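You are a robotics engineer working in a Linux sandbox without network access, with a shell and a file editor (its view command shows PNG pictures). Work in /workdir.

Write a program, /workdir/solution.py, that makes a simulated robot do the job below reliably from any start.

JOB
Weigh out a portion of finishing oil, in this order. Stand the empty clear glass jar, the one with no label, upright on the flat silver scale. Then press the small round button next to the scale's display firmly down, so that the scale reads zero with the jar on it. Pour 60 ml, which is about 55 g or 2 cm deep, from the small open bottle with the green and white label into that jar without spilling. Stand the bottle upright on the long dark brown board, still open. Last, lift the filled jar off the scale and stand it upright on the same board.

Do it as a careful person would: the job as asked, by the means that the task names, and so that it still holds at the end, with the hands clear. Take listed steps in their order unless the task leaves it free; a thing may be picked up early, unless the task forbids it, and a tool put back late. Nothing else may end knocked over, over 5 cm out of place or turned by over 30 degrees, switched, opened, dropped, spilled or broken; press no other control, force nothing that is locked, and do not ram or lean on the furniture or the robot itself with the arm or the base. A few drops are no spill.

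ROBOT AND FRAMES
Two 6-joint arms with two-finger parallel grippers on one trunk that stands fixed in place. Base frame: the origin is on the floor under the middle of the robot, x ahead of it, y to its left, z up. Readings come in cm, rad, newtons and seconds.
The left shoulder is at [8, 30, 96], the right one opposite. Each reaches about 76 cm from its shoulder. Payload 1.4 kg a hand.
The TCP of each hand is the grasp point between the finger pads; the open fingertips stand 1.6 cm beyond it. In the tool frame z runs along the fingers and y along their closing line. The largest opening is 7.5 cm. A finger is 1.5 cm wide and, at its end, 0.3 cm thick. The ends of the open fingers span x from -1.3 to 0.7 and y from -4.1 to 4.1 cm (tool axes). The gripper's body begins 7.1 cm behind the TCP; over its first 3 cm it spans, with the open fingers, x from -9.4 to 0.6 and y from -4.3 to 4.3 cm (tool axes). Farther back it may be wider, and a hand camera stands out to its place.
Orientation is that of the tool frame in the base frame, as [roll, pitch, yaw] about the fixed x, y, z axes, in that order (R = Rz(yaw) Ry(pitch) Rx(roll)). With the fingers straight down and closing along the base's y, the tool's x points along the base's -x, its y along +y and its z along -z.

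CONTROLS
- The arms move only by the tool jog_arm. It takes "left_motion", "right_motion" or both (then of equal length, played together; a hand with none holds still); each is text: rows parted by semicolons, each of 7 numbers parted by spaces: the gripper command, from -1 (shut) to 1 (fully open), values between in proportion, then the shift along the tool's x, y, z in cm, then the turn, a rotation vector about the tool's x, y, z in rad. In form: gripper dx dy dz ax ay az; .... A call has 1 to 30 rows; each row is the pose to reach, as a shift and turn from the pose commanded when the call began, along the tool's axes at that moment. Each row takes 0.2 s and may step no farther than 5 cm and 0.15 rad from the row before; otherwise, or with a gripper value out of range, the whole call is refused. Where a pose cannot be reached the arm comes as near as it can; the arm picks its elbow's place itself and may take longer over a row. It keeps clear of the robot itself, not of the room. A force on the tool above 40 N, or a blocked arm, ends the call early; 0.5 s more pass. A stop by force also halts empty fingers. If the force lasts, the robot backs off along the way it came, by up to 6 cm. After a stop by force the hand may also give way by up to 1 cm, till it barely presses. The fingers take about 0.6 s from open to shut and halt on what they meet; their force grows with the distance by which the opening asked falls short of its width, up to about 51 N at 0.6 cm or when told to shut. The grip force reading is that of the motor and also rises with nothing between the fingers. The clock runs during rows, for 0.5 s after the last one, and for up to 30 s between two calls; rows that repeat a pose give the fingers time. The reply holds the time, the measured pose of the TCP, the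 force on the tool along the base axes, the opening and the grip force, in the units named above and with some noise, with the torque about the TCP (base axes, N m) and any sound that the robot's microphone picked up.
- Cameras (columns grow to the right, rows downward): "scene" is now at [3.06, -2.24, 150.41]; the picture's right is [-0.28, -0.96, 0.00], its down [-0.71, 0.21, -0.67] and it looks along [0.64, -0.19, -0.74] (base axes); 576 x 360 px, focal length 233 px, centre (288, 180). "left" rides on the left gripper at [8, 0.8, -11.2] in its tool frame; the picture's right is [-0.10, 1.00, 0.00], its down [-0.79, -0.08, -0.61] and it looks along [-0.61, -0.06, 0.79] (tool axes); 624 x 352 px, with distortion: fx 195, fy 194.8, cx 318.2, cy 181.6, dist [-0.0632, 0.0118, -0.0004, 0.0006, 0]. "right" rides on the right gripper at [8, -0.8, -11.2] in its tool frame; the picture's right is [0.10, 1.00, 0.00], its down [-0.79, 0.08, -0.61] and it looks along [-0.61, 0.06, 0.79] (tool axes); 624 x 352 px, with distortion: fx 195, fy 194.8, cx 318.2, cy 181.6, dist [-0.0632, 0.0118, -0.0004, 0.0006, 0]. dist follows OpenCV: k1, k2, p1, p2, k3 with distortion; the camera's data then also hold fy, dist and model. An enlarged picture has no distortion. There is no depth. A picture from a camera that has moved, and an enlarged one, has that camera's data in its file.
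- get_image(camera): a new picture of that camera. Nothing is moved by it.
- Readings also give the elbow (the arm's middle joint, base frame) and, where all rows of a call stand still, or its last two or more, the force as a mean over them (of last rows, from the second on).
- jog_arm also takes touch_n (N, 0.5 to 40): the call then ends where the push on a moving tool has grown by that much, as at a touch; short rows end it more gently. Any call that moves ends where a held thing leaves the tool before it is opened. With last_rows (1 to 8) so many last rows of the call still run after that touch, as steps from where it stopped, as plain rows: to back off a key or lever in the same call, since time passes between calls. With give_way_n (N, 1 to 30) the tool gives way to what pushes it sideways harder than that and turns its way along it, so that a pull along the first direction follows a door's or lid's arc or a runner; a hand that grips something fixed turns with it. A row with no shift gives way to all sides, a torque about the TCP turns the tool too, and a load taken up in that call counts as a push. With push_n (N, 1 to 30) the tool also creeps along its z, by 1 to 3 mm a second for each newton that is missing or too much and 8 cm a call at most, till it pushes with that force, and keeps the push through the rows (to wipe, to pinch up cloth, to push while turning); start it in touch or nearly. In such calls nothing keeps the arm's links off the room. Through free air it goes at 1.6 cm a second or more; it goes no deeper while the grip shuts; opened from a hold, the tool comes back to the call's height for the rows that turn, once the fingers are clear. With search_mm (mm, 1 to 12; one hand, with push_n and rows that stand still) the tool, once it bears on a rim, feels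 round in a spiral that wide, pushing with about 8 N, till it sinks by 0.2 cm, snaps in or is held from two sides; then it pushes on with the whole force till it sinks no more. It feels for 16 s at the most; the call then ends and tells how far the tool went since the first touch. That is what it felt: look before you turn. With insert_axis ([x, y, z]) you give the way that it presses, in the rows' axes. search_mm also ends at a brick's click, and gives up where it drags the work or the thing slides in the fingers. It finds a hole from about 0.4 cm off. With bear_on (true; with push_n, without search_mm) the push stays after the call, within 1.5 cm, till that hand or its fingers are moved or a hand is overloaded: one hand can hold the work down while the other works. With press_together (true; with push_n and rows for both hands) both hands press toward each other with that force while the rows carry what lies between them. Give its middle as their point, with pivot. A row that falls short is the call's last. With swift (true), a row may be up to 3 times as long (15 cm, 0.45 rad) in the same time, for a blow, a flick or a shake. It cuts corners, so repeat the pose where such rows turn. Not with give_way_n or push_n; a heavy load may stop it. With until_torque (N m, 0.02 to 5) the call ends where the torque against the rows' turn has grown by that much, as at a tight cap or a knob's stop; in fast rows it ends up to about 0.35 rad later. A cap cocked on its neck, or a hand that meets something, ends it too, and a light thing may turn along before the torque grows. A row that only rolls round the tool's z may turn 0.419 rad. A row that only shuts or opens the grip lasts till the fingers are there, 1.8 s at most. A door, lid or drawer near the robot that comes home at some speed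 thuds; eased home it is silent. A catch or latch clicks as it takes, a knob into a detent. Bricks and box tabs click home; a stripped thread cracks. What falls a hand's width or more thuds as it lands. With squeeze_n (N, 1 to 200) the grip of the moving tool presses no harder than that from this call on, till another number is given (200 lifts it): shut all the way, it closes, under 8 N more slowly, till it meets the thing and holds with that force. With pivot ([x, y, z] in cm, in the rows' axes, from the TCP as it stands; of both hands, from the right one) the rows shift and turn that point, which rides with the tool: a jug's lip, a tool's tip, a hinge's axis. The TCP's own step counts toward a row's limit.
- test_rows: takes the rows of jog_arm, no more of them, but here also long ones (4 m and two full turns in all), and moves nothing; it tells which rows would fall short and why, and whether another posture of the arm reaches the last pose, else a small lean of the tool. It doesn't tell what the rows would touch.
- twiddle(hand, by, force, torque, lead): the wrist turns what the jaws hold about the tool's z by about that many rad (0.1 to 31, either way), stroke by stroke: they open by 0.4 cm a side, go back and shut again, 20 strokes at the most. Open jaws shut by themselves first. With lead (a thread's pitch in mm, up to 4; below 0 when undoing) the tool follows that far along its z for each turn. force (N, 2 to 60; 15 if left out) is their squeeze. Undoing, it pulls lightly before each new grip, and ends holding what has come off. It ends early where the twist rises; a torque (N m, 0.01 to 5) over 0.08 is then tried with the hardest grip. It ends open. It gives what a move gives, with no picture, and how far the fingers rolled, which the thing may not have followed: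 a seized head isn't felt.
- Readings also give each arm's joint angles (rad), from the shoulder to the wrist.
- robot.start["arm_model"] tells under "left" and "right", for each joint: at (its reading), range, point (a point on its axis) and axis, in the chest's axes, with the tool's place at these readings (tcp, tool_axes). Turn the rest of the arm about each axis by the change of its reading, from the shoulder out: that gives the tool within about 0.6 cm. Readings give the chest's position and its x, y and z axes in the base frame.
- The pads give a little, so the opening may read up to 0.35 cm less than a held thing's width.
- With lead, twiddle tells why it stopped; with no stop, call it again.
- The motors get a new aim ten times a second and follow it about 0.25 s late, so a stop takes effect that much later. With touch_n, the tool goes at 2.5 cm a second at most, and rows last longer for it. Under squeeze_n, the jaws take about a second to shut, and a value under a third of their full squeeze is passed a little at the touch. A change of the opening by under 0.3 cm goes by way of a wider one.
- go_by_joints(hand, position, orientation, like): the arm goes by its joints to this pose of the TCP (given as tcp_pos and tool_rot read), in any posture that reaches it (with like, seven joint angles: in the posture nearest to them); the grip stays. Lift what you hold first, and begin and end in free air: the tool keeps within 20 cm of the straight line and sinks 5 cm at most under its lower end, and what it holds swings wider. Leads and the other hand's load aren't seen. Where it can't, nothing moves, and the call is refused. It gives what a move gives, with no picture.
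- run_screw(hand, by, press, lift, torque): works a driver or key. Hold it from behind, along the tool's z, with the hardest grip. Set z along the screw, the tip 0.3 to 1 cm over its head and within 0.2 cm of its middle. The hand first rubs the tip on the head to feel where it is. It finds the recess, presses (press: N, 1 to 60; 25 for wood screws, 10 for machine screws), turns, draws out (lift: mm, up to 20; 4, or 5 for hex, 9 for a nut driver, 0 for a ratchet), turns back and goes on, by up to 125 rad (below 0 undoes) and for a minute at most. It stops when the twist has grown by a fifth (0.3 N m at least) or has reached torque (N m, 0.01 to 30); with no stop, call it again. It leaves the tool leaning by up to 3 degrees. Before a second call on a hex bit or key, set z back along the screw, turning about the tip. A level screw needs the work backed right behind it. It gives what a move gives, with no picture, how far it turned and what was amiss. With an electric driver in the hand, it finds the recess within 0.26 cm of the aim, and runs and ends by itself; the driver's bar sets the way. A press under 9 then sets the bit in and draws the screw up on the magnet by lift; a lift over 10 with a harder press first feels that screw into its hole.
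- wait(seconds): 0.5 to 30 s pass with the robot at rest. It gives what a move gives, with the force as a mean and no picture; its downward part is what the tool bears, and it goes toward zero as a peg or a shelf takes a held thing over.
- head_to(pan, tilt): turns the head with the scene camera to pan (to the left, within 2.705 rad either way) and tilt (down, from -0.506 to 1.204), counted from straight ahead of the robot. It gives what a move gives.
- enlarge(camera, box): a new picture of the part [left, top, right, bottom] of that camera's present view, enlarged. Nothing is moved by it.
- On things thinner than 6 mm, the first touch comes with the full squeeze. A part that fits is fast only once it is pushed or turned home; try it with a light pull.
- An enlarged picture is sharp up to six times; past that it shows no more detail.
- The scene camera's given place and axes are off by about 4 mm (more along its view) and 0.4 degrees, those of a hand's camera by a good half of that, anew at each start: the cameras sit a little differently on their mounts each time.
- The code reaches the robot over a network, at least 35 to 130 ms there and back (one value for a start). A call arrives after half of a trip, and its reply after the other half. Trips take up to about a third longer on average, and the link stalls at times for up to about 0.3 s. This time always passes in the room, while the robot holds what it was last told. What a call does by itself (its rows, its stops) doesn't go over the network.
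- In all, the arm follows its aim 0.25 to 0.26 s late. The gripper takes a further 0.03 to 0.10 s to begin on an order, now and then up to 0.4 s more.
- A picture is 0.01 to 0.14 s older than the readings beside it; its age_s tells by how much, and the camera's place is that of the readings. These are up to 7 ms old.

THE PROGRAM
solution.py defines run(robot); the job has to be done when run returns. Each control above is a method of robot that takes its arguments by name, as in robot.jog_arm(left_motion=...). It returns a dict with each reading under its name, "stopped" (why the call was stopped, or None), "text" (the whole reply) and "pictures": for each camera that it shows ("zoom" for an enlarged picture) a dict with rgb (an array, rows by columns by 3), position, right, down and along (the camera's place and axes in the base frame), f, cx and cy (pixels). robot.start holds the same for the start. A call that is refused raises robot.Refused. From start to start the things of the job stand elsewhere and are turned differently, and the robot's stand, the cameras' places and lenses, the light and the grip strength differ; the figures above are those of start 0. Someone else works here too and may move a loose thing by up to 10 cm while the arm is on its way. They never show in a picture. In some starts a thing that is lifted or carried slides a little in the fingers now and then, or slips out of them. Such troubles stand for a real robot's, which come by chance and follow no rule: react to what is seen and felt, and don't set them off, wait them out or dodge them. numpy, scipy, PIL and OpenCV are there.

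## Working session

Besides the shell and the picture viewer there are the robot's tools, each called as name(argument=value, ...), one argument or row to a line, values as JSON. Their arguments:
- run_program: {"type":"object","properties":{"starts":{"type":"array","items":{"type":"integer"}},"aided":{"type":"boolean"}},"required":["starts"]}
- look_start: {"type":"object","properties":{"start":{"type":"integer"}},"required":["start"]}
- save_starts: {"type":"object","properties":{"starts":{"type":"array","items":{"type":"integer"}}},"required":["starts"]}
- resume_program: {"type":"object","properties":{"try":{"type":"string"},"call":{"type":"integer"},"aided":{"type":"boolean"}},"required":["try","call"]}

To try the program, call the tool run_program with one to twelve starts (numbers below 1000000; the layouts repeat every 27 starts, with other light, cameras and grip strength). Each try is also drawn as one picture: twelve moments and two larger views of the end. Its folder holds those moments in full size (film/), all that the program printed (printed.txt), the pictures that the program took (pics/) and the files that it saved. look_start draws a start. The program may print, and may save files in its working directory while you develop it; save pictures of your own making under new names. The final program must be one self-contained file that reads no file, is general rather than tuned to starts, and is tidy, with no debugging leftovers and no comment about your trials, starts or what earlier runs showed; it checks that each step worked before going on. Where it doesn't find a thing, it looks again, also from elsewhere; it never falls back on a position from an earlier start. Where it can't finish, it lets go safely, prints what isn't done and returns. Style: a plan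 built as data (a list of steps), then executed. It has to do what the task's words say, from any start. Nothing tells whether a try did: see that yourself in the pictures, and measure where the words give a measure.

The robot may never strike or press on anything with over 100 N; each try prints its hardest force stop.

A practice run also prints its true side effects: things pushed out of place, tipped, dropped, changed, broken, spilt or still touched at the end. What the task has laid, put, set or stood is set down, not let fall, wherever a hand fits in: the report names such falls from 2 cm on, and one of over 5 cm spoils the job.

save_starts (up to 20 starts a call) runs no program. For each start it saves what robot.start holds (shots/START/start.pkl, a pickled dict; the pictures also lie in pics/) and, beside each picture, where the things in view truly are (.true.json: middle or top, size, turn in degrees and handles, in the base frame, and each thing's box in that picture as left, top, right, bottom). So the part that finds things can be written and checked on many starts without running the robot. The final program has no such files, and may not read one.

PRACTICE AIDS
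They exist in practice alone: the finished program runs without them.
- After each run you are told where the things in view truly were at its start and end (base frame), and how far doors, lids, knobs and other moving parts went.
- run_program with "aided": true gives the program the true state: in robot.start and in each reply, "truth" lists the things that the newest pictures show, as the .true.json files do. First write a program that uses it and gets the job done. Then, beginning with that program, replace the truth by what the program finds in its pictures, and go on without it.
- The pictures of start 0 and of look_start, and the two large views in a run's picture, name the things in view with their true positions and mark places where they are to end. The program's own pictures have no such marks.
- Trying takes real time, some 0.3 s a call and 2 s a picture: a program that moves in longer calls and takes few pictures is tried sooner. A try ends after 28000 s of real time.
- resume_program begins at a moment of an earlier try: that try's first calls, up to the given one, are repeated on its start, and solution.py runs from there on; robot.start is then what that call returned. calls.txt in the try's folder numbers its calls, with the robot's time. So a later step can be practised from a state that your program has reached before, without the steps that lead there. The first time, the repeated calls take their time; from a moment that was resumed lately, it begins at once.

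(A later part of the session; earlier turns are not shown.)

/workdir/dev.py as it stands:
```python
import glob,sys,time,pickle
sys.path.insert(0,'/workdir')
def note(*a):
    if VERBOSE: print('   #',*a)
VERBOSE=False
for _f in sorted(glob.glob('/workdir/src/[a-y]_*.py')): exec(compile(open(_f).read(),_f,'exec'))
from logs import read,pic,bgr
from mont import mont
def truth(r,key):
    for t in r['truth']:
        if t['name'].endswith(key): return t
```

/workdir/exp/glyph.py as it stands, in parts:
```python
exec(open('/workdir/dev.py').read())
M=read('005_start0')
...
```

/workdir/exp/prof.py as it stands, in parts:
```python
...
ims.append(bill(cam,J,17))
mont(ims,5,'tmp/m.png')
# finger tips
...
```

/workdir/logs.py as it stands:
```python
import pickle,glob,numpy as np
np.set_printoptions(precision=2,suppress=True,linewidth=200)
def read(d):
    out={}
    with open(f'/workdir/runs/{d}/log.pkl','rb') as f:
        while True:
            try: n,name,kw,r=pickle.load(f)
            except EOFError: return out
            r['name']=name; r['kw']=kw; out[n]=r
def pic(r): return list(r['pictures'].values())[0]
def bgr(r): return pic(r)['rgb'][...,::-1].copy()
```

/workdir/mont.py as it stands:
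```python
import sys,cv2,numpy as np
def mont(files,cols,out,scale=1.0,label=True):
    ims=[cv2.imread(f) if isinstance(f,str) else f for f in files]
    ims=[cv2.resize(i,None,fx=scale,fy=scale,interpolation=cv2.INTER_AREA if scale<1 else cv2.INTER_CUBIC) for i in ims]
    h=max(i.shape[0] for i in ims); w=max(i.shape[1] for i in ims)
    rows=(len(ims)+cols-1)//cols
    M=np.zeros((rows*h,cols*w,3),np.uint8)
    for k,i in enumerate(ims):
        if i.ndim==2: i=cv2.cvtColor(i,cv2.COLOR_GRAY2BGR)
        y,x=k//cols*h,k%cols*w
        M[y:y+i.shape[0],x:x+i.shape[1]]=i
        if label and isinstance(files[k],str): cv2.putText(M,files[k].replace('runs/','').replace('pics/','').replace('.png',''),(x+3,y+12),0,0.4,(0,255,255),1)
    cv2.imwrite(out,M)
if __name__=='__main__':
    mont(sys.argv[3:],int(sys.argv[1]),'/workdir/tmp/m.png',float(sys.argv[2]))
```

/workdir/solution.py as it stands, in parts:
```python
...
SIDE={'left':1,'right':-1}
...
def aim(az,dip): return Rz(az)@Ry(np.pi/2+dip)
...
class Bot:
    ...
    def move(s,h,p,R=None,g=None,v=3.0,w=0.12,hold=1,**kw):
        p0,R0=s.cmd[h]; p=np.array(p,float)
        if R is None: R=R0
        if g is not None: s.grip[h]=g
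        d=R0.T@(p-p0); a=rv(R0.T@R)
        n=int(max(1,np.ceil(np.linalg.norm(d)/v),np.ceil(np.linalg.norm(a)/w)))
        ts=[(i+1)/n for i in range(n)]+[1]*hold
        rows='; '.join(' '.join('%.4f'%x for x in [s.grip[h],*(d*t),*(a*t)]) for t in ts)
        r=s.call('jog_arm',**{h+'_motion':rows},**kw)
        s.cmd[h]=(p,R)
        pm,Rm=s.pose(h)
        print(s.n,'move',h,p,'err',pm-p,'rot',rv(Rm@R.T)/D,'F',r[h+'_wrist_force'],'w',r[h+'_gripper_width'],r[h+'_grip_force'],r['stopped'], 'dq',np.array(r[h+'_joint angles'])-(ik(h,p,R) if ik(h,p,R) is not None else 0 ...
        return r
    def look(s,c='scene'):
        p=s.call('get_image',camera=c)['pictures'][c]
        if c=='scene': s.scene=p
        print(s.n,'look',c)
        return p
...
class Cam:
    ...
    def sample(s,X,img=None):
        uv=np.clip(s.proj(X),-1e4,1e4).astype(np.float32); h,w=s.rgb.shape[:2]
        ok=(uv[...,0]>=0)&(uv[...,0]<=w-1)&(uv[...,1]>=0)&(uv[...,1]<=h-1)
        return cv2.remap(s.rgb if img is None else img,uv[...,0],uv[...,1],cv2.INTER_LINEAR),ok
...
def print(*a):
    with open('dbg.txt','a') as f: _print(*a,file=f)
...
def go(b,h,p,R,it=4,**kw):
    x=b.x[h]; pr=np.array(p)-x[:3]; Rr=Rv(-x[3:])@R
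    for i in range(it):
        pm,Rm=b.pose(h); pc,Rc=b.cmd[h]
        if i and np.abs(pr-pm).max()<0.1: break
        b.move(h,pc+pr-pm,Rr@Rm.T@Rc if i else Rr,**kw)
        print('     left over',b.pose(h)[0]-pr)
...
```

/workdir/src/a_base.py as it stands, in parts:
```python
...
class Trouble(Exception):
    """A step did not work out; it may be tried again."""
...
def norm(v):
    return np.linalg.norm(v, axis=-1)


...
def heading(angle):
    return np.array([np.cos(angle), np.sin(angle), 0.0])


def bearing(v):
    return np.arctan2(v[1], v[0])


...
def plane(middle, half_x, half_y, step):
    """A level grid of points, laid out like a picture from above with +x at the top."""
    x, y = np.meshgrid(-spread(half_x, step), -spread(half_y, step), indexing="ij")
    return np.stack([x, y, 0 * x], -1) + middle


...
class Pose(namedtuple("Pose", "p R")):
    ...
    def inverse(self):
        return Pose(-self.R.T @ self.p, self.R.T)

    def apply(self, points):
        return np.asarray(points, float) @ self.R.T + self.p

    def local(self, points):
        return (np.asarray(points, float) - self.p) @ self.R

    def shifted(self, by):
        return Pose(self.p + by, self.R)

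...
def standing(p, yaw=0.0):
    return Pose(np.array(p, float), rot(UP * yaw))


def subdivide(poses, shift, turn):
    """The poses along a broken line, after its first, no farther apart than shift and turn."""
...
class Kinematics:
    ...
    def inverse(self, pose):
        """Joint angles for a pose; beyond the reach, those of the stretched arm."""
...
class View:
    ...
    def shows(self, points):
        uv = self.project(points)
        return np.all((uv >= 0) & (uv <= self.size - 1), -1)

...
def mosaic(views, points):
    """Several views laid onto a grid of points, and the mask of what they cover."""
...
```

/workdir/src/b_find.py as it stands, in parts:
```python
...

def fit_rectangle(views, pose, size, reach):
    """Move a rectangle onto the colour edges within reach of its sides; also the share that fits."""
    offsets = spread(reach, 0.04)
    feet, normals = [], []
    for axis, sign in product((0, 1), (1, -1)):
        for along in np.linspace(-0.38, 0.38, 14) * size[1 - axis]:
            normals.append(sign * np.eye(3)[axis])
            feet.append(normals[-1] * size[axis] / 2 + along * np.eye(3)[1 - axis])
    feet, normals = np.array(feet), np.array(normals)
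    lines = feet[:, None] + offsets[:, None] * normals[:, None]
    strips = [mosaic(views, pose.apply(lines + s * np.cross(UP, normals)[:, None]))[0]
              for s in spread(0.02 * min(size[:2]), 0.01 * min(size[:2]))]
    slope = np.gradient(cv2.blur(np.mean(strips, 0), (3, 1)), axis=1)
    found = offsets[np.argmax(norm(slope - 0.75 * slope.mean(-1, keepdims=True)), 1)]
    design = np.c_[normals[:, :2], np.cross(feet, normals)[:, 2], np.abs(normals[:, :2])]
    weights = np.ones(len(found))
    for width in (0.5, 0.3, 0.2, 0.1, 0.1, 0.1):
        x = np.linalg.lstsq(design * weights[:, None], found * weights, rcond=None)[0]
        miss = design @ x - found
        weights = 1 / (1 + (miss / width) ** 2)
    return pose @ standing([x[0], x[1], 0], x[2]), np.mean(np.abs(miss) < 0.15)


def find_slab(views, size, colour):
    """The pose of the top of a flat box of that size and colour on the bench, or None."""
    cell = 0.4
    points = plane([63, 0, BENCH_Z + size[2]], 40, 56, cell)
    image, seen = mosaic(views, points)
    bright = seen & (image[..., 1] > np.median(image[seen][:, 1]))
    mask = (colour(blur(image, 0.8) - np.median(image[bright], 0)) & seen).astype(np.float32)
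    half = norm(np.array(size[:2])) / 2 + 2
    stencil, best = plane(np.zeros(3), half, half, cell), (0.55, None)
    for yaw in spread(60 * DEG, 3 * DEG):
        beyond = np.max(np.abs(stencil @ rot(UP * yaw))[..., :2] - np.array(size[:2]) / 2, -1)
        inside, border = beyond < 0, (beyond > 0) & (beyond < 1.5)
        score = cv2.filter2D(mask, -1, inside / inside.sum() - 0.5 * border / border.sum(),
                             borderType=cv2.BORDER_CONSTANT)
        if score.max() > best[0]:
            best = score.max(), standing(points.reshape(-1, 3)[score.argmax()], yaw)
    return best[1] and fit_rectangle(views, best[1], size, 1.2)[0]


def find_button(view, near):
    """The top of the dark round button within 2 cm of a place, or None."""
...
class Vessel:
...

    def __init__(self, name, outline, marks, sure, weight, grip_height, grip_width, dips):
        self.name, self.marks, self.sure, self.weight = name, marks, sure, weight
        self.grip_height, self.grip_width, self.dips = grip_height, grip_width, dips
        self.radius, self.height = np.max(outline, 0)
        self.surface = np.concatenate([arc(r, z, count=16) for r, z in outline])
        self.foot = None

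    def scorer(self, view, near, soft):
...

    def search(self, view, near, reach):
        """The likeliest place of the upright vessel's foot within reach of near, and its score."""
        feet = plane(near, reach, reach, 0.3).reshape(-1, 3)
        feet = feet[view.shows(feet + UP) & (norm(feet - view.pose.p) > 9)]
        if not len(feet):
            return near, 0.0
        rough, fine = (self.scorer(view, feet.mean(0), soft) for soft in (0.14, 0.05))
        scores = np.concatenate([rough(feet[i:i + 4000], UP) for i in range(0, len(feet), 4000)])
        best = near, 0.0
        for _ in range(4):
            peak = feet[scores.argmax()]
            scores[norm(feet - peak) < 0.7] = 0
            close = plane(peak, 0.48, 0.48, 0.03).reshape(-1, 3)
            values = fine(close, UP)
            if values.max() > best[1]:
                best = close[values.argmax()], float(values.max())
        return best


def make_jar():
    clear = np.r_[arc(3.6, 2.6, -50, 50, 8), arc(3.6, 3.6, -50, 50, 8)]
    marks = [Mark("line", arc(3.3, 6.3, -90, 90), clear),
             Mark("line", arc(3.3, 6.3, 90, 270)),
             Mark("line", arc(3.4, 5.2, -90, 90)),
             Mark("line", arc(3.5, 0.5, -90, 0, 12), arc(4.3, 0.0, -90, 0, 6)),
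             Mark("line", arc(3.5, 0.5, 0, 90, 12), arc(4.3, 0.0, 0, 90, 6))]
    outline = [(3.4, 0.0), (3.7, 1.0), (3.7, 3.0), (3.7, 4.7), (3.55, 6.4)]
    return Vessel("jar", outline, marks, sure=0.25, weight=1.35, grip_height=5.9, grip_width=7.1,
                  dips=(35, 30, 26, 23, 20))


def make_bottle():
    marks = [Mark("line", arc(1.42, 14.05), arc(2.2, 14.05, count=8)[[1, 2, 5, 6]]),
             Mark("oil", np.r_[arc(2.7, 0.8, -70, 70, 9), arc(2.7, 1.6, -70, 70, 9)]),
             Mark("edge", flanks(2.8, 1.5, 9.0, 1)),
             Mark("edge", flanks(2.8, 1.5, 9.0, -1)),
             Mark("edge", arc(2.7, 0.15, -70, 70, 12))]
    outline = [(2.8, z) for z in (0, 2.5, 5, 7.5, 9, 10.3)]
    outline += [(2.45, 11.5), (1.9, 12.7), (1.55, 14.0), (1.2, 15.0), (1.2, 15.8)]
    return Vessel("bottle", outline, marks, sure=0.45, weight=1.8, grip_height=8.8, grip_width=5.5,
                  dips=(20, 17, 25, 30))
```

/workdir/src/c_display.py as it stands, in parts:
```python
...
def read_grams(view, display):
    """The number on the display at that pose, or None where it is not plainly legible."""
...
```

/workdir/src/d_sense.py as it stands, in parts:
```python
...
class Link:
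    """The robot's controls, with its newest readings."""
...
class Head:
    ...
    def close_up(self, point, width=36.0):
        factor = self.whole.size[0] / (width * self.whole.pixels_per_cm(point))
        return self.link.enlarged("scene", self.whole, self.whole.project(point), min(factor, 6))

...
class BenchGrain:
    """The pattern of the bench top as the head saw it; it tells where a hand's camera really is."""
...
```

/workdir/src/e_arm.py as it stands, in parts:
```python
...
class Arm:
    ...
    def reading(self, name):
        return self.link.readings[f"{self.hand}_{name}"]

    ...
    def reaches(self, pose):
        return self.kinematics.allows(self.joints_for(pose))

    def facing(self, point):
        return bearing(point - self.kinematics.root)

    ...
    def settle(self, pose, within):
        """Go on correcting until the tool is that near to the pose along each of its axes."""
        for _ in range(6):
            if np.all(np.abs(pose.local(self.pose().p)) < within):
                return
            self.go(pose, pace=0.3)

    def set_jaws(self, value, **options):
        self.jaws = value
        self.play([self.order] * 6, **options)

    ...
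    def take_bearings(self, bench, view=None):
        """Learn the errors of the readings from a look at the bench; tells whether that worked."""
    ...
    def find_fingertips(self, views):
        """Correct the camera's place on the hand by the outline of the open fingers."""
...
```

```bash
cd /workdir && cat > src/f_job.py <<'E'
# ---------------------------------------------------------------- the job

class Job:
    """What is known of the bench, and the actions that the plan is made of."""

    CARRY_Z = BENCH_Z + 3.8

    def __init__(self, robot):
        self.link = Link(robot)
        self.head = Head(self.link)
        self.arms = {hand: Arm(self.link, hand) for hand in SIDE}
        self.jar, self.bottle = make_jar(), make_bottle()
        self.bench = self.scale = self.board = None

    # ------------------------------------------------------------ where things are

    def slabs(self):
        return [(pose, np.array(size)) for pose, size in ((self.scale, SCALE_SIZE), (self.board, BOARD_SIZE)) if pose]

    def ground(self, points):
        """The points, lowered or raised onto the bench, the scale or the board."""
        points = np.array(points, float)
        points[..., 2] = BENCH_Z
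        for pose, size in self.slabs():
            points[..., 2] += size[2] * np.all(np.abs(pose.local(points)[..., :2]) < size[:2] / 2, -1)
        return points

    def look_over_bench(self):
        self.head.turn()
        survey = self.head.survey()
        self.bench = BenchGrain(survey)
        self.scale = find_slab(survey, SCALE_SIZE, scale_colour)
        self.board = find_slab(survey, BOARD_SIZE, board_colour)
        if not (self.scale and self.board):
            raise Trouble("the scale or the board is not to be seen")
        note("scale", self.scale.apply(PAN_AT), bearing(self.scale.R[:, 0]) / DEG, "board", self.board.p, bearing(self.board.R[:, 0]) / DEG)
        for vessel in (self.jar, self.bottle):
            vessel.foot = vessel.search(survey, self.ground(plane([58, -8, 0], 23, 50, 0.3)))

    def locate(self, vessel):
        if vessel.foot is not None:
            view = self.head.close_up(vessel.foot + UP * vessel.height / 2)
            vessel.foot = vessel.search(view, self.ground(plane(vessel.foot, 5, 5, 0.3)))
        if vessel.foot is None:
            self.rest_arms()
            vessel.foot = vessel.search(self.head.survey(), self.ground(plane([58, -8, 0], 23, 50, 0.3)))
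        if vessel.foot is None:
            raise Trouble(f"the {vessel.name} is not to be seen")

    def sight(self, arm, vessel):
        """Where the hand's own camera sees the vessel."""
        view = arm.look(vessel.foot + UP * vessel.height / 2, 11.0 / vessel.height + 0.35)
        foot = vessel.search(view, plane(vessel.foot, 0.9, 0.9, 0.3))
        if foot is None:
            raise Trouble(f"the {vessel.name} is no longer where it was")
        return foot

    # ------------------------------------------------------------ getting about

    def room(self, arm, pose, beside=None):
        """How far the hand at that pose is from the nearest thing, leaving out the one it is at."""
        points = pose.apply(arm.SHAPE)
        gaps = [points[:, 2] - np.maximum(self.ground(points)[:, 2], BENCH_Z + 0.5)]
        if arm.held:
            points = np.r_[points, (pose @ arm.grip).apply(arm.held.surface)]
        for vessel in (self.jar, self.bottle):
            if vessel not in (beside, arm.held) and vessel.foot is not None:
                away = points - vessel.foot
                gaps.append(np.maximum(norm(away[:, :2]) - vessel.radius, away[:, 2] - vessel.height) - 0.7)
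        return np.concatenate(gaps).min()

    def passable(self, arm, poses, margin, beside=None):
        return all(arm.reaches(pose) and self.room(arm, pose, beside) > margin
                   for pose in subdivide(poses, 1.5, 0.1))

    def travel(self, arm, goal):
        """Take an empty hand to a pose, over whatever stands in between."""
        start = arm.pose()
        margin = min(2.5, self.room(arm, start), self.room(arm, goal)) - 0.3
        for up, back in ((0, 0), (6, 2), (12, 4), (12, 10), (18, 12)):
            way = [end.shifted(up * UP - back * heading(arm.facing(end.p))) for end in (start, goal)]
            if self.passable(arm, [start, *way, goal], margin):
                return arm.go(*(way if up else []), goal)
        raise Trouble(f"the {arm.hand} hand finds no free way")

    def raise_arms(self):
        for arm in self.arms.values():
            arm.go(arm.pose().shifted([-3, 0, 9]), arm.rest)

    def rest_arms(self):
        for arm in self.arms.values():
            if not arm.held and norm(arm.pose().p - arm.rest.p) > 4:
                self.travel(arm, arm.rest)

    def check_hand(self, hand):
        """Look at bare bench from a few sides, to learn where the hand really is."""
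        arm = self.arms[hand]
        good = 0
        for i, (x, y, azimuth, dip) in enumerate(((50, 46, 10, 55), (58, 42, 0, 40), (64, 40, 25, 35), (55, 50, -15, 50))):
            self.travel(arm, Pose(np.array([x, y * arm.side, 104.0]), aim(azimuth * DEG * arm.side, dip * DEG)))
            if i == 0:
                arm.find_fingertips([arm.look(), arm.whole])
            good += arm.take_bearings(self.bench)
            if good == 3:
                return
        if good < 2:
            raise Trouble(f"the {hand} hand's camera cannot make out the bench")

    # ------------------------------------------------------------ picking up and setting down

    def hold_for(self, arm, vessel, foot, dip):
        """A pose of the hand on the vessel standing at foot that it can get into and out of, or None."""
        for turn in (0, 10, -10, 20, -20, 32, -32):
            base = standing(foot, arm.facing(foot) + turn * DEG * arm.side)
            hold = base @ vessel.grip(dip)
            way = [hold.shifted(3 * UP), hold, hold.shifted(-7 * base.R[:, 0])]
            if self.passable(arm, way, 0.7, vessel):
                return hold
        return None

    def spots(self, vessel, support):
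        """Places for the vessel's foot on the scale or the board, the best first."""
        if support == "scale":
            pan, left = self.scale.apply(PAN_AT), self.arms["left"]
            nearer = np.clip(norm((pan - left.kinematics.root)[:2]) - 66.5, 0, 3.6)
            return [pan - nearer * heading(left.facing(pan))]
        along = (6, 4, 2, 0, -1.5) if vessel is self.bottle else (-6, -8, -10, -11, 6, 9)
        spots = [self.board.apply([x, 0, 0]) for x in along]
        if vessel is self.jar:
            spots.sort(key=lambda spot: -min(norm(spot - self.bottle.foot), 11.0))
        return spots

    def pick_up(self, arm, vessel, support):
        self.locate(vessel)
        dip = next((d for d in vessel.dips if self.hold_for(arm, vessel, vessel.foot, d)
                    and any(self.hold_for(arm, vessel, spot, d) for spot in self.spots(vessel, support))), None)
        if dip is None:
            raise Trouble(f"the {vessel.name} cannot be reached")
        hold = self.hold_for(arm, vessel, vessel.foot, dip)
        ahead = heading(bearing(hold.R[:, 2]))
        note("pick", vessel.name, vessel.foot, "dip", dip, "turn", (bearing(ahead) - arm.facing(vessel.foot)) / DEG)
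        arm.jaws = 1.0
        self.travel(arm, hold.shifted(5 * UP - 9 * ahead))
        arm.take_bearings(self.bench)
        seen = self.sight(arm, vessel)
        note("seen", (seen - vessel.foot) @ rot(UP * bearing(ahead)))
        arm.go(hold.shifted(vessel.peek * UP - 6 * ahead), pace=0.5)
        self.link.call("wait", seconds=0.5)
        seen = self.sight(arm, vessel)
        note("seen", (seen - vessel.foot) @ rot(UP * bearing(ahead)))
        error = seen - vessel.foot
        hold = hold.shifted(error - 0.5 * (error @ ahead) * ahead)
        arm.go(hold.shifted(-6 * ahead), hold.shifted(-3.3 * ahead), pace=0.4)
        arm.settle(hold.shifted(-3.3 * ahead), [0.25, 0.07, 0.25])
        arm.go(hold, pace=0.3)
        arm.settle(hold, 0.2)
        arm.set_jaws(-1.0, squeeze_n=15)
        arm.set_jaws(-1.0, squeeze_n=200)
        if abs(arm.reading("gripper_width") - vessel.grip_width) > 0.4:
            self.let_go(arm)
            raise Trouble(f"the fingers missed the {vessel.name}")
        arm.held, arm.grip = vessel, arm.pose().inverse() @ hold @ vessel.grip(dip).inverse()
        arm.look()  # note
        arm.go(hold.shifted(UP * (self.CARRY_Z - vessel.foot[2])), pace=0.3)

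    def let_go(self, arm):
        arm.set_jaws(1.0)
        arm.held = None
        pose = arm.pose()
        arm.go(pose.shifted(-4 * pose.R[:, 2]), pose.shifted(2 * UP - 9 * pose.R[:, 2]), pace=0.4)

    def set_down(self, arm, support):
        vessel = arm.held
        start = arm.pose()
        for spot, turn in product(self.spots(vessel, support), (0, 10, -10, 20, -20, 32, -32)):
            base = standing(spot, arm.facing(spot) + turn * DEG * arm.side)
            down = base @ arm.grip.inverse()
            above = down.shifted(UP * (self.CARRY_Z - spot[2]))
            if self.passable(arm, [start, above, down, down.shifted(-8 * down.R[:, 2])], 0.5):
                break
        else:
            raise Trouble(f"there is no free place on the {support}")
        note("set down", spot, turn)
        arm.go(above, pace=0.6)
        arm.look()  # note
        arm.go(down.shifted(0.7 * UP), pace=0.3)
        for drop in np.arange(-0.35, 3.0, 0.35):
            arm.go(down.shifted(-drop * UP), touching=True)
            if arm.pose().p[2] - down.p[2] + drop > 0.7:
                break
        vessel.foot = self.ground((arm.pose() @ arm.grip).p)
        self.let_go(arm)

    def stand_on(self, hand, thing, support):
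        arm, vessel = self.arms[hand], getattr(self, thing)
        if not arm.held:
            self.pick_up(arm, vessel, support)
        self.set_down(arm, support)
        self.rest_arms()
        meant = vessel.foot
        self.locate(vessel)
        note("stands", vessel.foot, vessel.foot - meant)

    # ------------------------------------------------------------ the scale

    def watch_scale(self, arm):
        self.travel(arm, self.scale @ Pose(np.array([-4.0, -15.0, 9.0]), aim(20 * DEG, 58 * DEG)))

    def grams(self, arm):
        display = self.scale @ standing(DISPLAY_AT)
        value = read_grams(arm.look(display.p, 3.0), display)
        if value is None:
            value = read_grams(self.head.close_up(display.p), display)
        note("grams", value)
        return value

    def zero_scale(self, hand):
        arm = self.arms[hand]
        button = self.scale.apply(BUTTON_AT)
        axes = aim(arm.facing(button), 60 * DEG)
        touch = Pose(button - axes @ [0.2, 0, 1.6], axes)
        arm.jaws = -1.0
        self.travel(arm, touch.shifted(7 * UP))
        arm.take_bearings(self.bench)
        self.grams(arm)
        seen = find_button(arm.look(button, 2.0), button)
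        note("button", seen, button)
        arm.go(touch.shifted(1.2 * UP), pace=0.5)
        arm.settle(touch.shifted(1.2 * UP), 0.15)
        for depth in (0, 0.6, 1.2, 1.8):
            arm.go(touch.shifted(-depth * UP), touching=True)
            note(self.link.readings.get("heard"))
        arm.look(button, 2.0)  # note
        arm.go(touch.shifted(5 * UP), pace=0.5)
        self.watch_scale(arm)
        if self.grams(arm) != 0:
            raise Trouble("the scale does not read zero")

    # ------------------------------------------------------------ pouring

    def pouring_pose(self, arm, azimuth, tilt):
        """The hand's pose with the bottle tipped by tilt (degrees) toward the jar, to the right."""
        axes = rot(UP * azimuth) @ rot([tilt * DEG, 0, 0])
        tilts = (0, 30, 55, 75, 85, 110)
        lip = self.jar.foot + rot(UP * azimuth) @ [
            np.interp(tilt, tilts, (-4, -3, -0.7, 0, 0, 0)),
            np.interp(tilt, tilts, (9, 4, 1.3, 0.9, 0.8, 0.6)),
            np.interp(tilt, tilts, (12, 10.5, 6.5, 3.8, 3.2, 3.2)) + self.jar.height]
        return Pose(lip - axes @ [0, -1.2, self.bottle.height], axes) @ arm.grip.inverse()

    def pour(self, hand, watcher, grams):
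        arm, other = self.arms[hand], self.arms[watcher]
        if not arm.held:
            self.pick_up(arm, self.bottle, "board")
        for turn in (8, 16, 0, 24, -8):
            azimuth = arm.facing(self.jar.foot) + turn * DEG
            if all(arm.reaches(self.pouring_pose(arm, azimuth, t)) for t in range(0, 101, 5)):
                break
        else:
            raise Trouble("the jar cannot be reached with the bottle")
        note("pour turn", turn)
        arm.go(self.pouring_pose(arm, azimuth, 0), pace=0.6)
        arm.go(*(self.pouring_pose(arm, azimuth, t) for t in range(5, 56, 5)), pace=0.8)
        for tilt in [60, 64, 67, *np.arange(70, 100, 1.0)]:
            arm.go(self.pouring_pose(arm, azimuth, tilt), pace=0.5)
            value = self.grams(other)
            if tilt % 4 == 0:
                other.look(self.jar.foot + 8 * UP, 2.0), arm.look(), self.head.close_up(self.jar.foot + 8 * UP)
            if value:
                for _ in range(2):
                    self.link.call("wait", seconds=1.0)
                    value = self.grams(other)
            note("TILT", tilt, np.arccos((arm.pose() @ arm.grip).R[2, 2]) / DEG, value, self.link.readings["clock"])
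            if value and value >= grams - 3:
                break
        arm.go(*(self.pouring_pose(arm, azimuth, t) for t in np.linspace(tilt - 5, 0, 16)))
        self.grams(other)


E
cat > src/z_plan.py <<'E'
# ---------------------------------------------------------------- the plan

Step = namedtuple("Step", "what action arguments")

PLAN = [
    Step("raise the hands", Job.raise_arms, ()),
    Step("find the things on the bench", Job.look_over_bench, ()),
    Step("check where the left hand is", Job.check_hand, ("left",)),
    Step("check where the right hand is", Job.check_hand, ("right",)),
    Step("take the hands clear", Job.rest_arms, ()),
    Step("stand the empty jar on the scale", Job.stand_on, ("right", "jar", "scale")),
    Step("zero the scale", Job.zero_scale, ("right",)),
    Step("pour the oil into the jar", Job.pour, ("left", "right", PORTION_G)),
    Step("stand the bottle on the board", Job.stand_on, ("left", "bottle", "board")),
    Step("stand the filled jar on the board", Job.stand_on, ("left", "jar", "board")),
    Step("take the hands clear", Job.rest_arms, ()),
]


def run(robot):
    job = Job(robot)
    for step in PLAN:
        note("STEP", step.what)
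        step.action(job, *step.arguments)
E
cat > build.py <<'E'
import glob,sys,re
src=''.join(open(f).read() for f in sorted(glob.glob('/workdir/src/*.py')))
if sys.argv[1:]==['final']:
    src=''.join(l for l in src.splitlines(True) if not re.match(r'\s*note\(',l) and not l.rstrip().endswith('# note'))
else:
    src+='''

import pickle, traceback
np.set_printoptions(precision=2,suppress=True,linewidth=200)
_n=[0]
def note(*a):
    with open('dbg.txt','a') as f: print(_n[0],*[round(float(x),2) if isinstance(x,(float,np.floating)) else x for x in a],file=f)
class _Spy:
    def __init__(s,r):
        s._r=r; s.start=r.start; s.Refused=r.Refused
        with open('log.pkl','ab') as f: pickle.dump((0,'start',{},r.start),f)
    def __getattr__(s,name):
        def call(**kw):
            r=getattr(s._r,name)(**kw); _n[0]+=1
            with open('log.pkl','ab') as f: pickle.dump((_n[0],name,kw,r),f)
            if r.get('heard'): note('HEARD',r['heard'])
            return r
        return call
_run=run
def run(robot):
    try: _run(_Spy(robot))
    except Exception:
        note(traceback.format_exc()); print(traceback.format_exc().splitlines()[-1])
'''
open('/workdir/solution.py','w').write(src)
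E
python3 - <<'E'
p='/workdir/src/b_find.py'; s=open(p).read()
s=s.replace("def fit_rectangle(views,","def fit_rectangle(view,").replace("mosaic(views, pose.apply(lines + s * np.cross(UP, normals)[:, None]))[0]","view.sample(pose.apply(lines + s * np.cross(UP, normals)[:, None]))")
s=s.replace("def find_slab(views,","def find_slab(view,").replace("image, seen = mosaic(views, points)","image, seen = view.sample(points), view.shows(points)").replace("fit_rectangle(views, best","fit_rectangle(view, best")
a=s.index("    def search(self"); b=s.index("def make_jar")
s=s[:a]+'''    def search(self, view, feet):
        """Where the upright vessel's foot is, near one of the given places; None if it is not there."""
        feet = feet[view.shows(feet + UP) & view.shows(feet + UP * self.height * 0.8)]
        if not len(feet):
            return None
        rough, fine = (self.scorer(view, feet.mean(0), soft) for soft in (0.14, 0.05))
        scores = np.concatenate([rough(feet[i:i + 4000], UP) for i in range(0, len(feet), 4000)])
        best, place = 0.0, None
        for _ in range(4):
            peak = feet[scores.argmax()]
            scores[norm(feet - peak) < 0.7] = 0
            close = plane(peak, 0.48, 0.48, 0.03).reshape(-1, 3)
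            values = fine(close, UP)
            if values.max() > best:
                best, place = values.max(), close[values.argmax()]
        note("search", self.name, place, best)
        return place if best > self.sure else None

    def grip(self, dip):
        """The tool's pose on the vessel, from its foot, with x the way the hand points."""
        return Pose(self.grip_point, aim(0, dip * DEG))


'''+s[b:]
s=s.replace("weight, grip_height, grip_width, dips):","weight, grip_point, grip_width, dips, peek):").replace("self.grip_height, self.grip_width, self.dips = grip_height, grip_width, dips","self.grip_point, self.grip_width, self.dips, self.peek = np.array(grip_point), grip_width, dips, peek")
s=s.replace("sure=0.25, weight=1.35, grip_height=5.9","sure=0.1, weight=1.35, grip_point=(-0.4, 0, 5.95)").replace("dips=(35, 30, 26, 23, 20))","dips=(35, 30, 26, 23, 20), peek=2.5)")
s=s.replace("sure=0.45, weight=1.8, grip_height=8.8","sure=0.1, weight=1.8, grip_point=(0.4, 0, 7.9)").replace("dips=(20, 17, 25, 30))","dips=(20, 17, 25, 30), peek=0.5)")
open(p,'w').write(s)
E
python3 build.py && python3 -c "import ast;ast.parse(open('solution.py').read())"; df -h /workdir | tail -1
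```

```text
/dev/vda        252G  1.7G   80G   3% /
```

run_program(
  starts=[0],
  aided=true,
)

```text
start 0: the program ran to its end; ended at 211 s after 156 calls; force stops 0; side effects: none; picture: runs/008_start0/film.png
truly, at the start (base frame, cm): clean spare jar middle [64.3, -29.3, 91.2], turned 15.0 degrees; bench scale pan top [63.3, -11.0, 89.8], turned -90.0 degrees; bench scale tare button middle [52.9, -16.5, 89.9], slid to -0.0 (shut 0.0, open 0.2); linseed oil bottle middle [69.2, 4.5, 95.9], turned 156.0 degrees; walnut board middle [67.0, 18.0, 88.6], turned 0.0 degrees; lid middle [55.0, 29.0, 88.8], turned -90.0 degrees; bench scale middle [61.5, -11.0, 88.9], turned -90.0 degrees; scoop drawer middle [66.6, 29.8, 72.3], slid to 0.0 (shut 0.0, open 33.0); abrasives drawer middle [66.6, -17.7, 72.3], slid to 0.0 (shut 0.0, open 33.0); wax drawer middle [66.6, -57.7, 72.3], slid to 0.0 (shut 0.0, open 33.0); bare ash butter board middle [81.5, -20.5, 88.6], turned 0.0 degrees; vice screw bar middle [41.5, -75.0, 92.6], turned to 0.0 degrees (shut 0.0, open 200.0)
truly, at the end (base frame, cm): clean spare jar middle [60.4, 17.6, 92.4], turned 62.0 degrees; bench scale pan top [63.3, -11.0, 89.8], turned -90.0 degrees; linseed oil bottle middle [72.4, 17.9, 97.1], turned 167.0 degrees; walnut board middle [67.0, 18.0, 88.6], turned 0.0 degrees; vice screw bar middle [41.5, -75.0, 92.6], turned to 0.0 degrees (shut 0.0, open 200.0); vice jaw middle [49.0, -75.0, 95.0], slid to 0.0 (shut 0.0, open 8.0); lid middle [55.0, 29.0, 88.8], turned -90.0 degrees
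truly, parts that move: bench scale tare button slides from 0 (shut) to 2 (open) mm: -0 at the start, -0 to 2 on the way, -0 at the end; scoop drawer slides from 0 (shut) to 330 (open) mm: 0 at the start, 0 to 0 on the way, 0 at the end; abrasives drawer slides from 0 (shut) to 330 (open) mm: 0 at the start, 0 to 0 on the way, 0 at the end; wax drawer slides from 0 (shut) to 330 (open) mm: 0 at the start, 0 to 0 on the way, 0 at the end; vice screw bar turns from 0 (shut) to 200 (open) degrees: 0 at the start, 0 to 0 on the way, 0 at the end; vice jaw slides from 0 (shut) to 80 (open) mm: 0 at the start, 0 to 0 on the way, 0 at the end; spoon drawer slides from 0 (shut) to 330 (open) mm: 0 at the start, 0 to 0 on the way, 0 at the end
```

```bash
cd /workdir && grep -v -E "^[0-9]+ (g|digit) " runs/008_start0/dbg.txt | sed -E 's/ +/ /g; s/ F \[.*//' | cut -c1-150
```

```text
0 STEP raise the hands
1 go left [ 37. 52. 110.] off [-0.18 -0.06 0.17] [ 0.12 -0.27 -0.21] w 7.52
2 go right [ 37. -52. 110.] off [-0.17 0.04 0.05] [ 0.14 -0.17 -0.08] w 7.52
2 STEP find the things on the bench
11 scale [ 63.16 -11.05 89.8 ] -0.08 board [66.32 17.44 89.2 ] -0.16
11 search jar [ 64.27 -29.18 88. ] 0.44
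11 search bottle [69.1 4.3 88. ] 0.49
11 STEP check where the left hand is
12 go left [ 50. 46. 104.] off [ 0.07 0.08 -0.46] [-0.26 0.47 0.29] w 7.52
13 fingertips left [0.08 0.17 0.2 ] 69.73
14 register 393 382 0.11 chi 1.3 [-0.24 -0.34 -0.21] [ 1.49 -1.39 -0.57]
15 go left [ 58. 42. 104.] off [-0.03 0.05 -0.27] [0.05 0.51 0.01] w 7.52
16 register 286 275 0.12 chi 1.1 [-0.15 -0.01 0.02] [0.05 0.12 0.08]
17 go left [ 64. 40. 104.] off [ 0.1 -0.15 0.45] [ 0.08 -0.32 -0.37] w 7.52
18 register 219 194 0.12 chi 1.7 [-0.15 -0.08 0.01] [-0.12 0.22 -0.05]
18 STEP check where the right hand is
19 go right [ 50. -46. 104.] off [ 0.13 0.09 -0.47] [0.18 0.6 0.05] w 7.52
20 fingertips right [0.1 0.07 0.2 ] 65.61
21 register 439 412 0.1 chi 1.1 [ 0.08 -0.01 -0.05] [-1.11 1.39 1.61]
22 go right [ 58. -42. 104.] off [-0.09 -0.07 -0.13] [-0.04 0.26 -0.07] w 7.52
23 register 307 273 0.09 chi 1.3 [-0.09 -0.09 0. ] [-0.29 0.14 -0.09]
24 go right [ 64. -40. 104.] off [-0.01 0.05 0.38] [-0.33 -0.57 0.09] w 7.52
25 register 283 243 0.11 chi 1.3 [-0.03 -0.05 -0.02] [0.05 0.3 0.11]
25 STEP take the hands clear
26 go left [ 37. 52. 110.] off [-0.18 -0.06 0.06] [ 0.06 -0.73 0.52] w 7.52
27 go right [ 37. -52. 110.] off [-0.02 -0.07 0.36] [-0.04 -0.41 0.07] w 7.52
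27 STEP stand the empty jar on the scale
28 search jar [ 64.27 -29.15 88. ] 0.46
28 pick jar [ 64.27 -29.15 88. ] dip 35 turn 0.0
29 go right [ 54.87 -29.29 98.95] off [-0.01 0.11 -0.62] [0.15 0.74 0.09] w 7.52
30 register 179 159 0.12 chi 1.2 [-0.03 -0.04 0.06] [-0.19 0. -0.12]
31 search jar [ 64.21 -29.12 88. ] 0.51
31 seen [-0.06 0.03 0. ]
32 go right [ 57.87 -29.24 96.45] off [-0.01 -0.09 0.05] [-0.05 0.29 -0.08] w 7.52
34 search jar [ 64.21 -29.33 88. ] 0.53
34 seen [-0.06 -0.18 0. ]
35 go right [ 60.54 -29.38 93.95] off [-0. 0.11 0.08] [-0. -0.57 0.29] w 7.52
36 go right [ 60.54 -29.38 93.95] off [ 0.09 -0.17 0.13] [ 0.04 0.11 -0.23] w 7.52
37 go right [ 60.54 -29.38 93.95] off [ 0.03 0.01 -0.06] [-0.32 0.19 -0.17] w 7.52
38 go right [ 63.84 -29.34 93.95] off [-0.04 -0.05 0.07] [ 0.25 -0.13 0.05] w 7.52
42 go right [ 63.84 -29.34 97.75] off [-0.37 0.1 -0.42] [0.09 0.85 0.06] w 7.12
42 set down [60.23 -8.95 89.8 ] 0
43 go right [59.87 -9.21 97.82] off [ 0.13 -0.25 0.01] [-0.37 -0.06 -0.36] w 7.12
45 go right [59.87 -9.21 96.52] off [0.04 0.06 0.1 ] [-0.15 0. 0.08] w 7.12
46 go right [59.87 -9.21 96.17] off [ 0.05 -0.12 -0.07] [-0.02 0.16 0.14] w 7.12
47 go right [59.87 -9.21 95.82] off [-0.04 0.09 0. ] [0.01 0.05 0.2 ] w 7.12
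48 go right [59.87 -9.21 95.47] off [ 0.2 -0.11 0.37] [ 0.31 -0.58 -0.12] w 7.12
49 go right [59.87 -9.21 95.12] off [0.31 0.2 0.74] [ 0.59 -1.45 0.04] w 7.12
51 go right [ 53.18 -11.79 102.8 ] off [ 0.22 -0.07 0.4 ] [ 0.67 -1.24 0.09] w 7.5
52 go right [ 37. -52. 110.] off [ 0.08 -0.01 -0.37] [0.24 0.65 0.41] w 7.5
53 search jar [60.67 -8.9 89.8 ] 0.47
53 stands [60.67 -8.9 89.8 ] [-0.03 -0.21 0. ]
53 STEP zero the scale
54 go right [ 52.15 -16.71 98.59] off [ 0.25 -0.06 0.11] [-0.33 -0.36 -0.38] w 0.0
55 register 282 213 0.21 chi 1.6 [ 0.01 -0.07 0.05] [-0.37 -0.18 0.07]
56 grams 135
57 button 0.8
57 button [ 52.63 -16.53 90.1 ] [ 52.75 -16.53 90.1 ]
58 go right [ 52.15 -16.71 92.79] off [-0.05 0.21 -0.09] [-0.13 0.17 0.56] w 0.0
59 go right [ 52.15 -16.71 92.79] off [ 0.17 -0.26 0.11] [-0.02 -0.35 -0.64] w 0.0
60 go right [ 52.15 -16.71 92.79] off [-0.11 0.05 0.09] [0.04 0.09 0.25] w 0.0
61 go right [ 52.15 -16.71 91.59] off [ 0.15 -0.12 0.07] [ 0.07 -0.09 -0.33] w 0.0
61 None
62 HEARD click
62 go right [ 52.15 -16.71 90.99] off [0.15 0.06 0.49] [ 0.09 -0.37 -0.01] w 0.0
62 click
63 go right [ 52.15 -16.71 90.39] off [0.17 0.06 1.04] [ 0.07 -0.5 -0.04] w 0.0
63 None
64 go right [ 52.15 -16.71 89.79] off [0.18 0.11 1.6 ] [ 0.19 -1. 0.08] w 0.0
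64 None
66 go right [ 52.15 -16.71 96.59] off [-0.09 -0.13 -0.11] [ 0.08 -0.08 0.07] w 0.0
67 go right [ 57.34 -26.04 98.8 ] off [0.02 0.01 0.03] [ 0.02 0.49 -0.25] w 0.0
68 grams 0
68 STEP pour the oil into the jar
69 search bottle [69.19 4.3 88. ] 0.45
69 pick bottle [69.19 4.3 88. ] dip 20 turn 0.0
70 go left [ 61.22 7.54 100.9 ] off [-0.16 -0.05 -0.4 ] [-0.34 0.49 -0.24] w 7.52
71 register 19 7 1.17 chi 1.2 [0.05 0.26 0.03] [ 0.15 -0.03 0.07]
72 search bottle [69.46 3.79 88. ] 0.74
72 seen [ 0.44 -0.37 0. ]
73 go left [64. 6.41 96.4 ] off [-0.08 0.01 -0.03] [ 0.37 0.13 -0.08] w 7.52
75 search bottle [69.52 3.88 88. ] 0.68
75 seen [ 0.46 -0.26 0. ]
76 go left [66.62 5.06 95.9 ] off [ 0.14 -0.11 0.16] [-0.06 -0.21 0.14] w 7.52
77 go left [69.68 3.82 95.9 ] off [-0.09 0.1 0.08] [-0.02 -0.16 0.02] w 7.52
81 go left [69.68 3.82 99.7 ] off [-0.26 0.06 -0.67] [ 0.7 1.65 -0.05] w 5.43
81 pour turn 8
82 go left [ 62.15 1.96 100.36] off [ 0.03 -0.02 -0.24] [-0.17 -0.04 -0.17] w 5.43
83 go left [64.23 -1.19 99.29] off [ 0.17 -0.01 0.54] [-0.06 -0.61 0.18] w 5.43
84 go left [64.46 -1.12 99.25] off [-0.03 0.04 -0.08] [-0.12 0.01 0.04] w 5.43
85 grams 0
88 TILT 60 59.88 0 123.3
89 go left [64.63 -1.1 99.24] off [-0.01 -0. -0.13] [ 0.18 0.4 -0.05] w 5.43
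90 grams 0
93 TILT 64 63.97 0 125.3
94 go left [64.75 -1.11 99.24] off [ 0.02 -0.02 0.03] [-0.07 -0. 0.03] w 5.43
95 grams 0
95 TILT 67 66.94 0 127.1
96 go left [64.85 -1.14 99.24] off [ 0.01 0.03 -0.22] [0.24 0.07 0.09] w 5.43
97 grams 0
97 TILT 70.0 70.18 0 128.8
98 go left [64.88 -1.15 99.24] off [ 0.03 -0.02 0.06] [-0.03 -0.18 -0.07] w 5.43
99 grams 0
99 TILT 71.0 71.06 0 129.9
100 go left [64.92 -1.16 99.24] off [-0.07 -0. 0.06] [-0.13 0.2 0.3 ] w 5.43
101 grams 0
104 TILT 72.0 71.79 0 131.1
105 go left [64.95 -1.18 99.24] off [0.15 0.04 0.18] [-0.07 -0.33 -0.44] w 5.43
106 grams 0
106 TILT 73.0 73.09 0 132.6
107 go left [64.98 -1.2 99.25] off [-0.09 0.02 0.12] [-0.26 -0.1 0.31] w 5.43
108 grams 66
110 grams 86
112 grams 89
112 TILT 74.0 73.82 89 137.2
113 go left [ 62.15 1.96 100.36] off [-0.07 0.09 -0.61] [ 0.51 0.4 -0.24] w 5.43
114 grams 0
114 STEP stand the bottle on the board
114 set down [72.32 17.42 89.2 ] 0
115 go left [72.66 17.49 99.76] off [-0.13 -0.04 0.41] [-0.4 0.17 0.36] w 5.43
117 go left [72.66 17.49 97.86] off [ 0.01 -0.1 -0.15] [-0.34 -0.01 -0.28] w 5.43
118 go left [72.66 17.49 97.51] off [0.08 0.05 0.04] [ 0.07 -0.18 0.05] w 5.43
119 go left [72.66 17.49 97.16] off [0.07 0.04 0.07] [ 0.17 -0.08 0.26] w 5.43
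120 go left [72.66 17.49 96.81] off [ 0.11 -0.08 0.39] [-0.09 -0.45 -0.16] w 5.43
121 go left [72.66 17.49 96.46] off [0.2 0.04 0.71] [-0.03 -0.69 0.22] w 5.43
123 go left [ 64.62 19.05 102.34] off [ 0.33 -0.03 0.47] [-0.22 -1.88 0.22] w 7.51
124 go left [ 37. 52. 110.] off [ 0.2 -0.05 -0.15] [-0.47 0.81 -0.31] w 7.51
125 go right [ 37. -52. 110.] off [-0.06 0.17 0.15] [-0.3 -0.73 0.08] w 0.0
126 search bottle [72.17 17.48 89.2 ] 0.5
126 stands [72.17 17.48 89.2 ] [-0.45 0.03 0. ]
126 STEP stand the filled jar on the board
127 search jar [60.64 -8.99 89.8 ] 0.47
127 pick jar [60.64 -8.99 89.8 ] dip 30 turn 0.0
128 go left [ 52.98 -3.53 100.75] off [-0.15 0.41 -0.67] [0.88 0.02 0.36] w 7.51
129 register 54 35 0.38 chi 1.7 [0.08 0.23 0.01] [ 0.41 -0.28 0.08]
130 search jar [60.46 -9.11 89.8 ] 0.45
130 seen [-0.08 -0.2 0. ]
131 go left [55.43 -5.27 98.25] off [ 0.19 -0.32 0.6 ] [-0.32 -0.88 -0.51] w 7.51
133 search jar [60.85 -9.02 89.8 ] 0.43
133 seen [0.19 0.1 0. ]
134 go left [57.76 -6.81 95.75] off [-0.14 0.14 -0.21] [0.28 0.16 0.43] w 7.51
135 go left [57.76 -6.81 95.75] off [ 0.05 0.11 -0.05] [ 0.01 0.21 -0.13] w 7.51
136 go left [57.76 -6.81 95.75] off [-0.09 -0.09 -0.11] [ 0. 0.21 -0.25] w 7.51
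137 go left [57.76 -6.81 95.75] off [ 0.21 0.13 -0.14] [-0.23 -0.13 0.32] w 7.51
138 go left [57.76 -6.81 95.75] off [-0.04 -0.07 0.35] [0.33 0.13 0.18] w 7.51
139 go left [57.76 -6.81 95.75] off [ 0.09 -0.07 0.21] [-0.32 -0.4 -0.27] w 7.51
140 go left [60.44 -8.73 95.75] off [-0.13 -0.06 -0.12] [ 0.14 0.05 -0.13] w 7.51
144 go left [60.44 -8.73 97.75] off [-0.13 0.33 -0.68] [0.66 1.14 0.37] w 7.1
144 set down [60.32 17.46 89.2 ] 0
145 go left [59.8 17.45 97.62] off [ 0. -0.18 -0.17] [-0.59 0.18 -0.28] w 7.01
147 go left [59.8 17.45 95.72] off [-0.03 0.07 0.05] [-0.14 0.22 0.12] w 7.01
148 go left [59.8 17.45 95.37] off [ 0.08 -0.16 -0.01] [ 0.16 -0.25 0.14] w 7.01
149 go left [59.8 17.45 95.02] off [ 0.04 -0.01 -0.04] [ 0.21 -0.2 0.13] w 7.01
150 go left [59.8 17.45 94.67] off [ 0.14 -0.04 0.17] [ 0.03 -0.63 0.15] w 7.01
151 go left [59.8 17.45 94.32] off [ 0.26 -0.08 0.48] [-0.07 -1.14 0.15] w 7.01
152 go left [59.8 17.45 93.97] off [ 0.31 -0.05 0.85] [-0.18 -1.41 0.23] w 7.01
154 go left [ 52.4 19.12 101.18] off [ 0.31 -0.12 0.45] [-0.46 -1.66 -0.31] w 7.5
155 go left [ 37. 52. 110.] off [-0.05 -0.1 -0.29] [ 0.23 0.5 -0.02] w 7.5
156 search jar [60.48 17.15 89.2 ] 0.39
156 stands [60.48 17.15 89.2 ] [-0.3 -0.24 0. ]
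156 STEP take the hands clear
```

View /workdir/runs/008_start0/film.png

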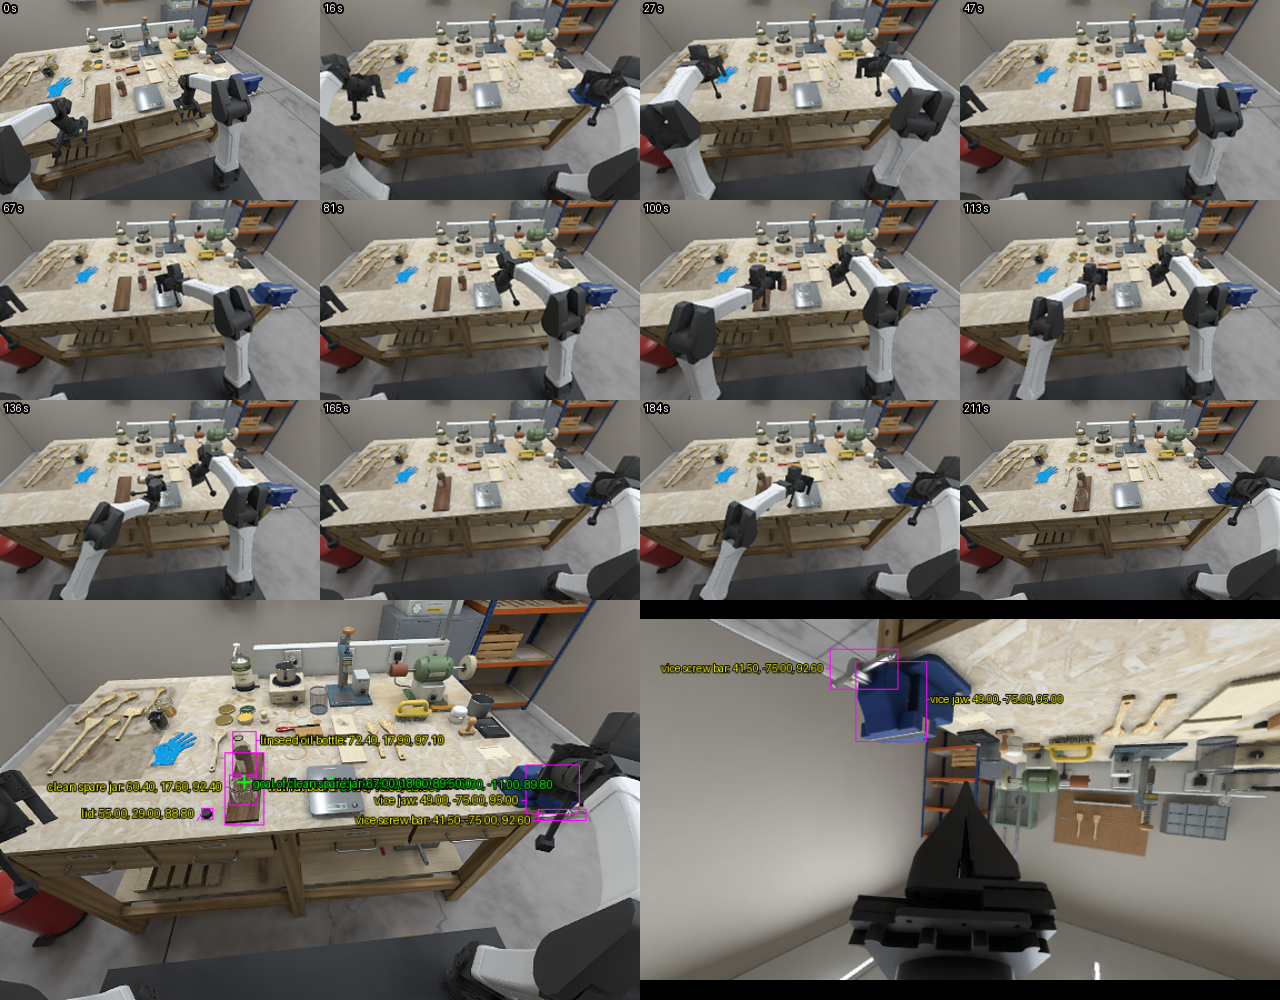

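```bash
cd /workdir && cat > show.py <<'E'
import sys
exec(open('/workdir/dev.py').read())
ims=[];sc=float(sys.argv[2]);L=None
for a in sys.argv[3:]:
    if '_' in a: L=read(a); continue
    r=L[int(a)]; im=bgr(r)
    if r['kw']['camera']!='scene': im=im[::-1,::-1].copy()
    cv2.putText(im,a,(5,20),0,0.7,(0,255,255),2); ims.append(im)
mont(ims,int(sys.argv[1]),'tmp/m.png',sc)
E
python3 show.py 2 1.25 008_start0 86 102 103 104 
```

```text
(no output)
```

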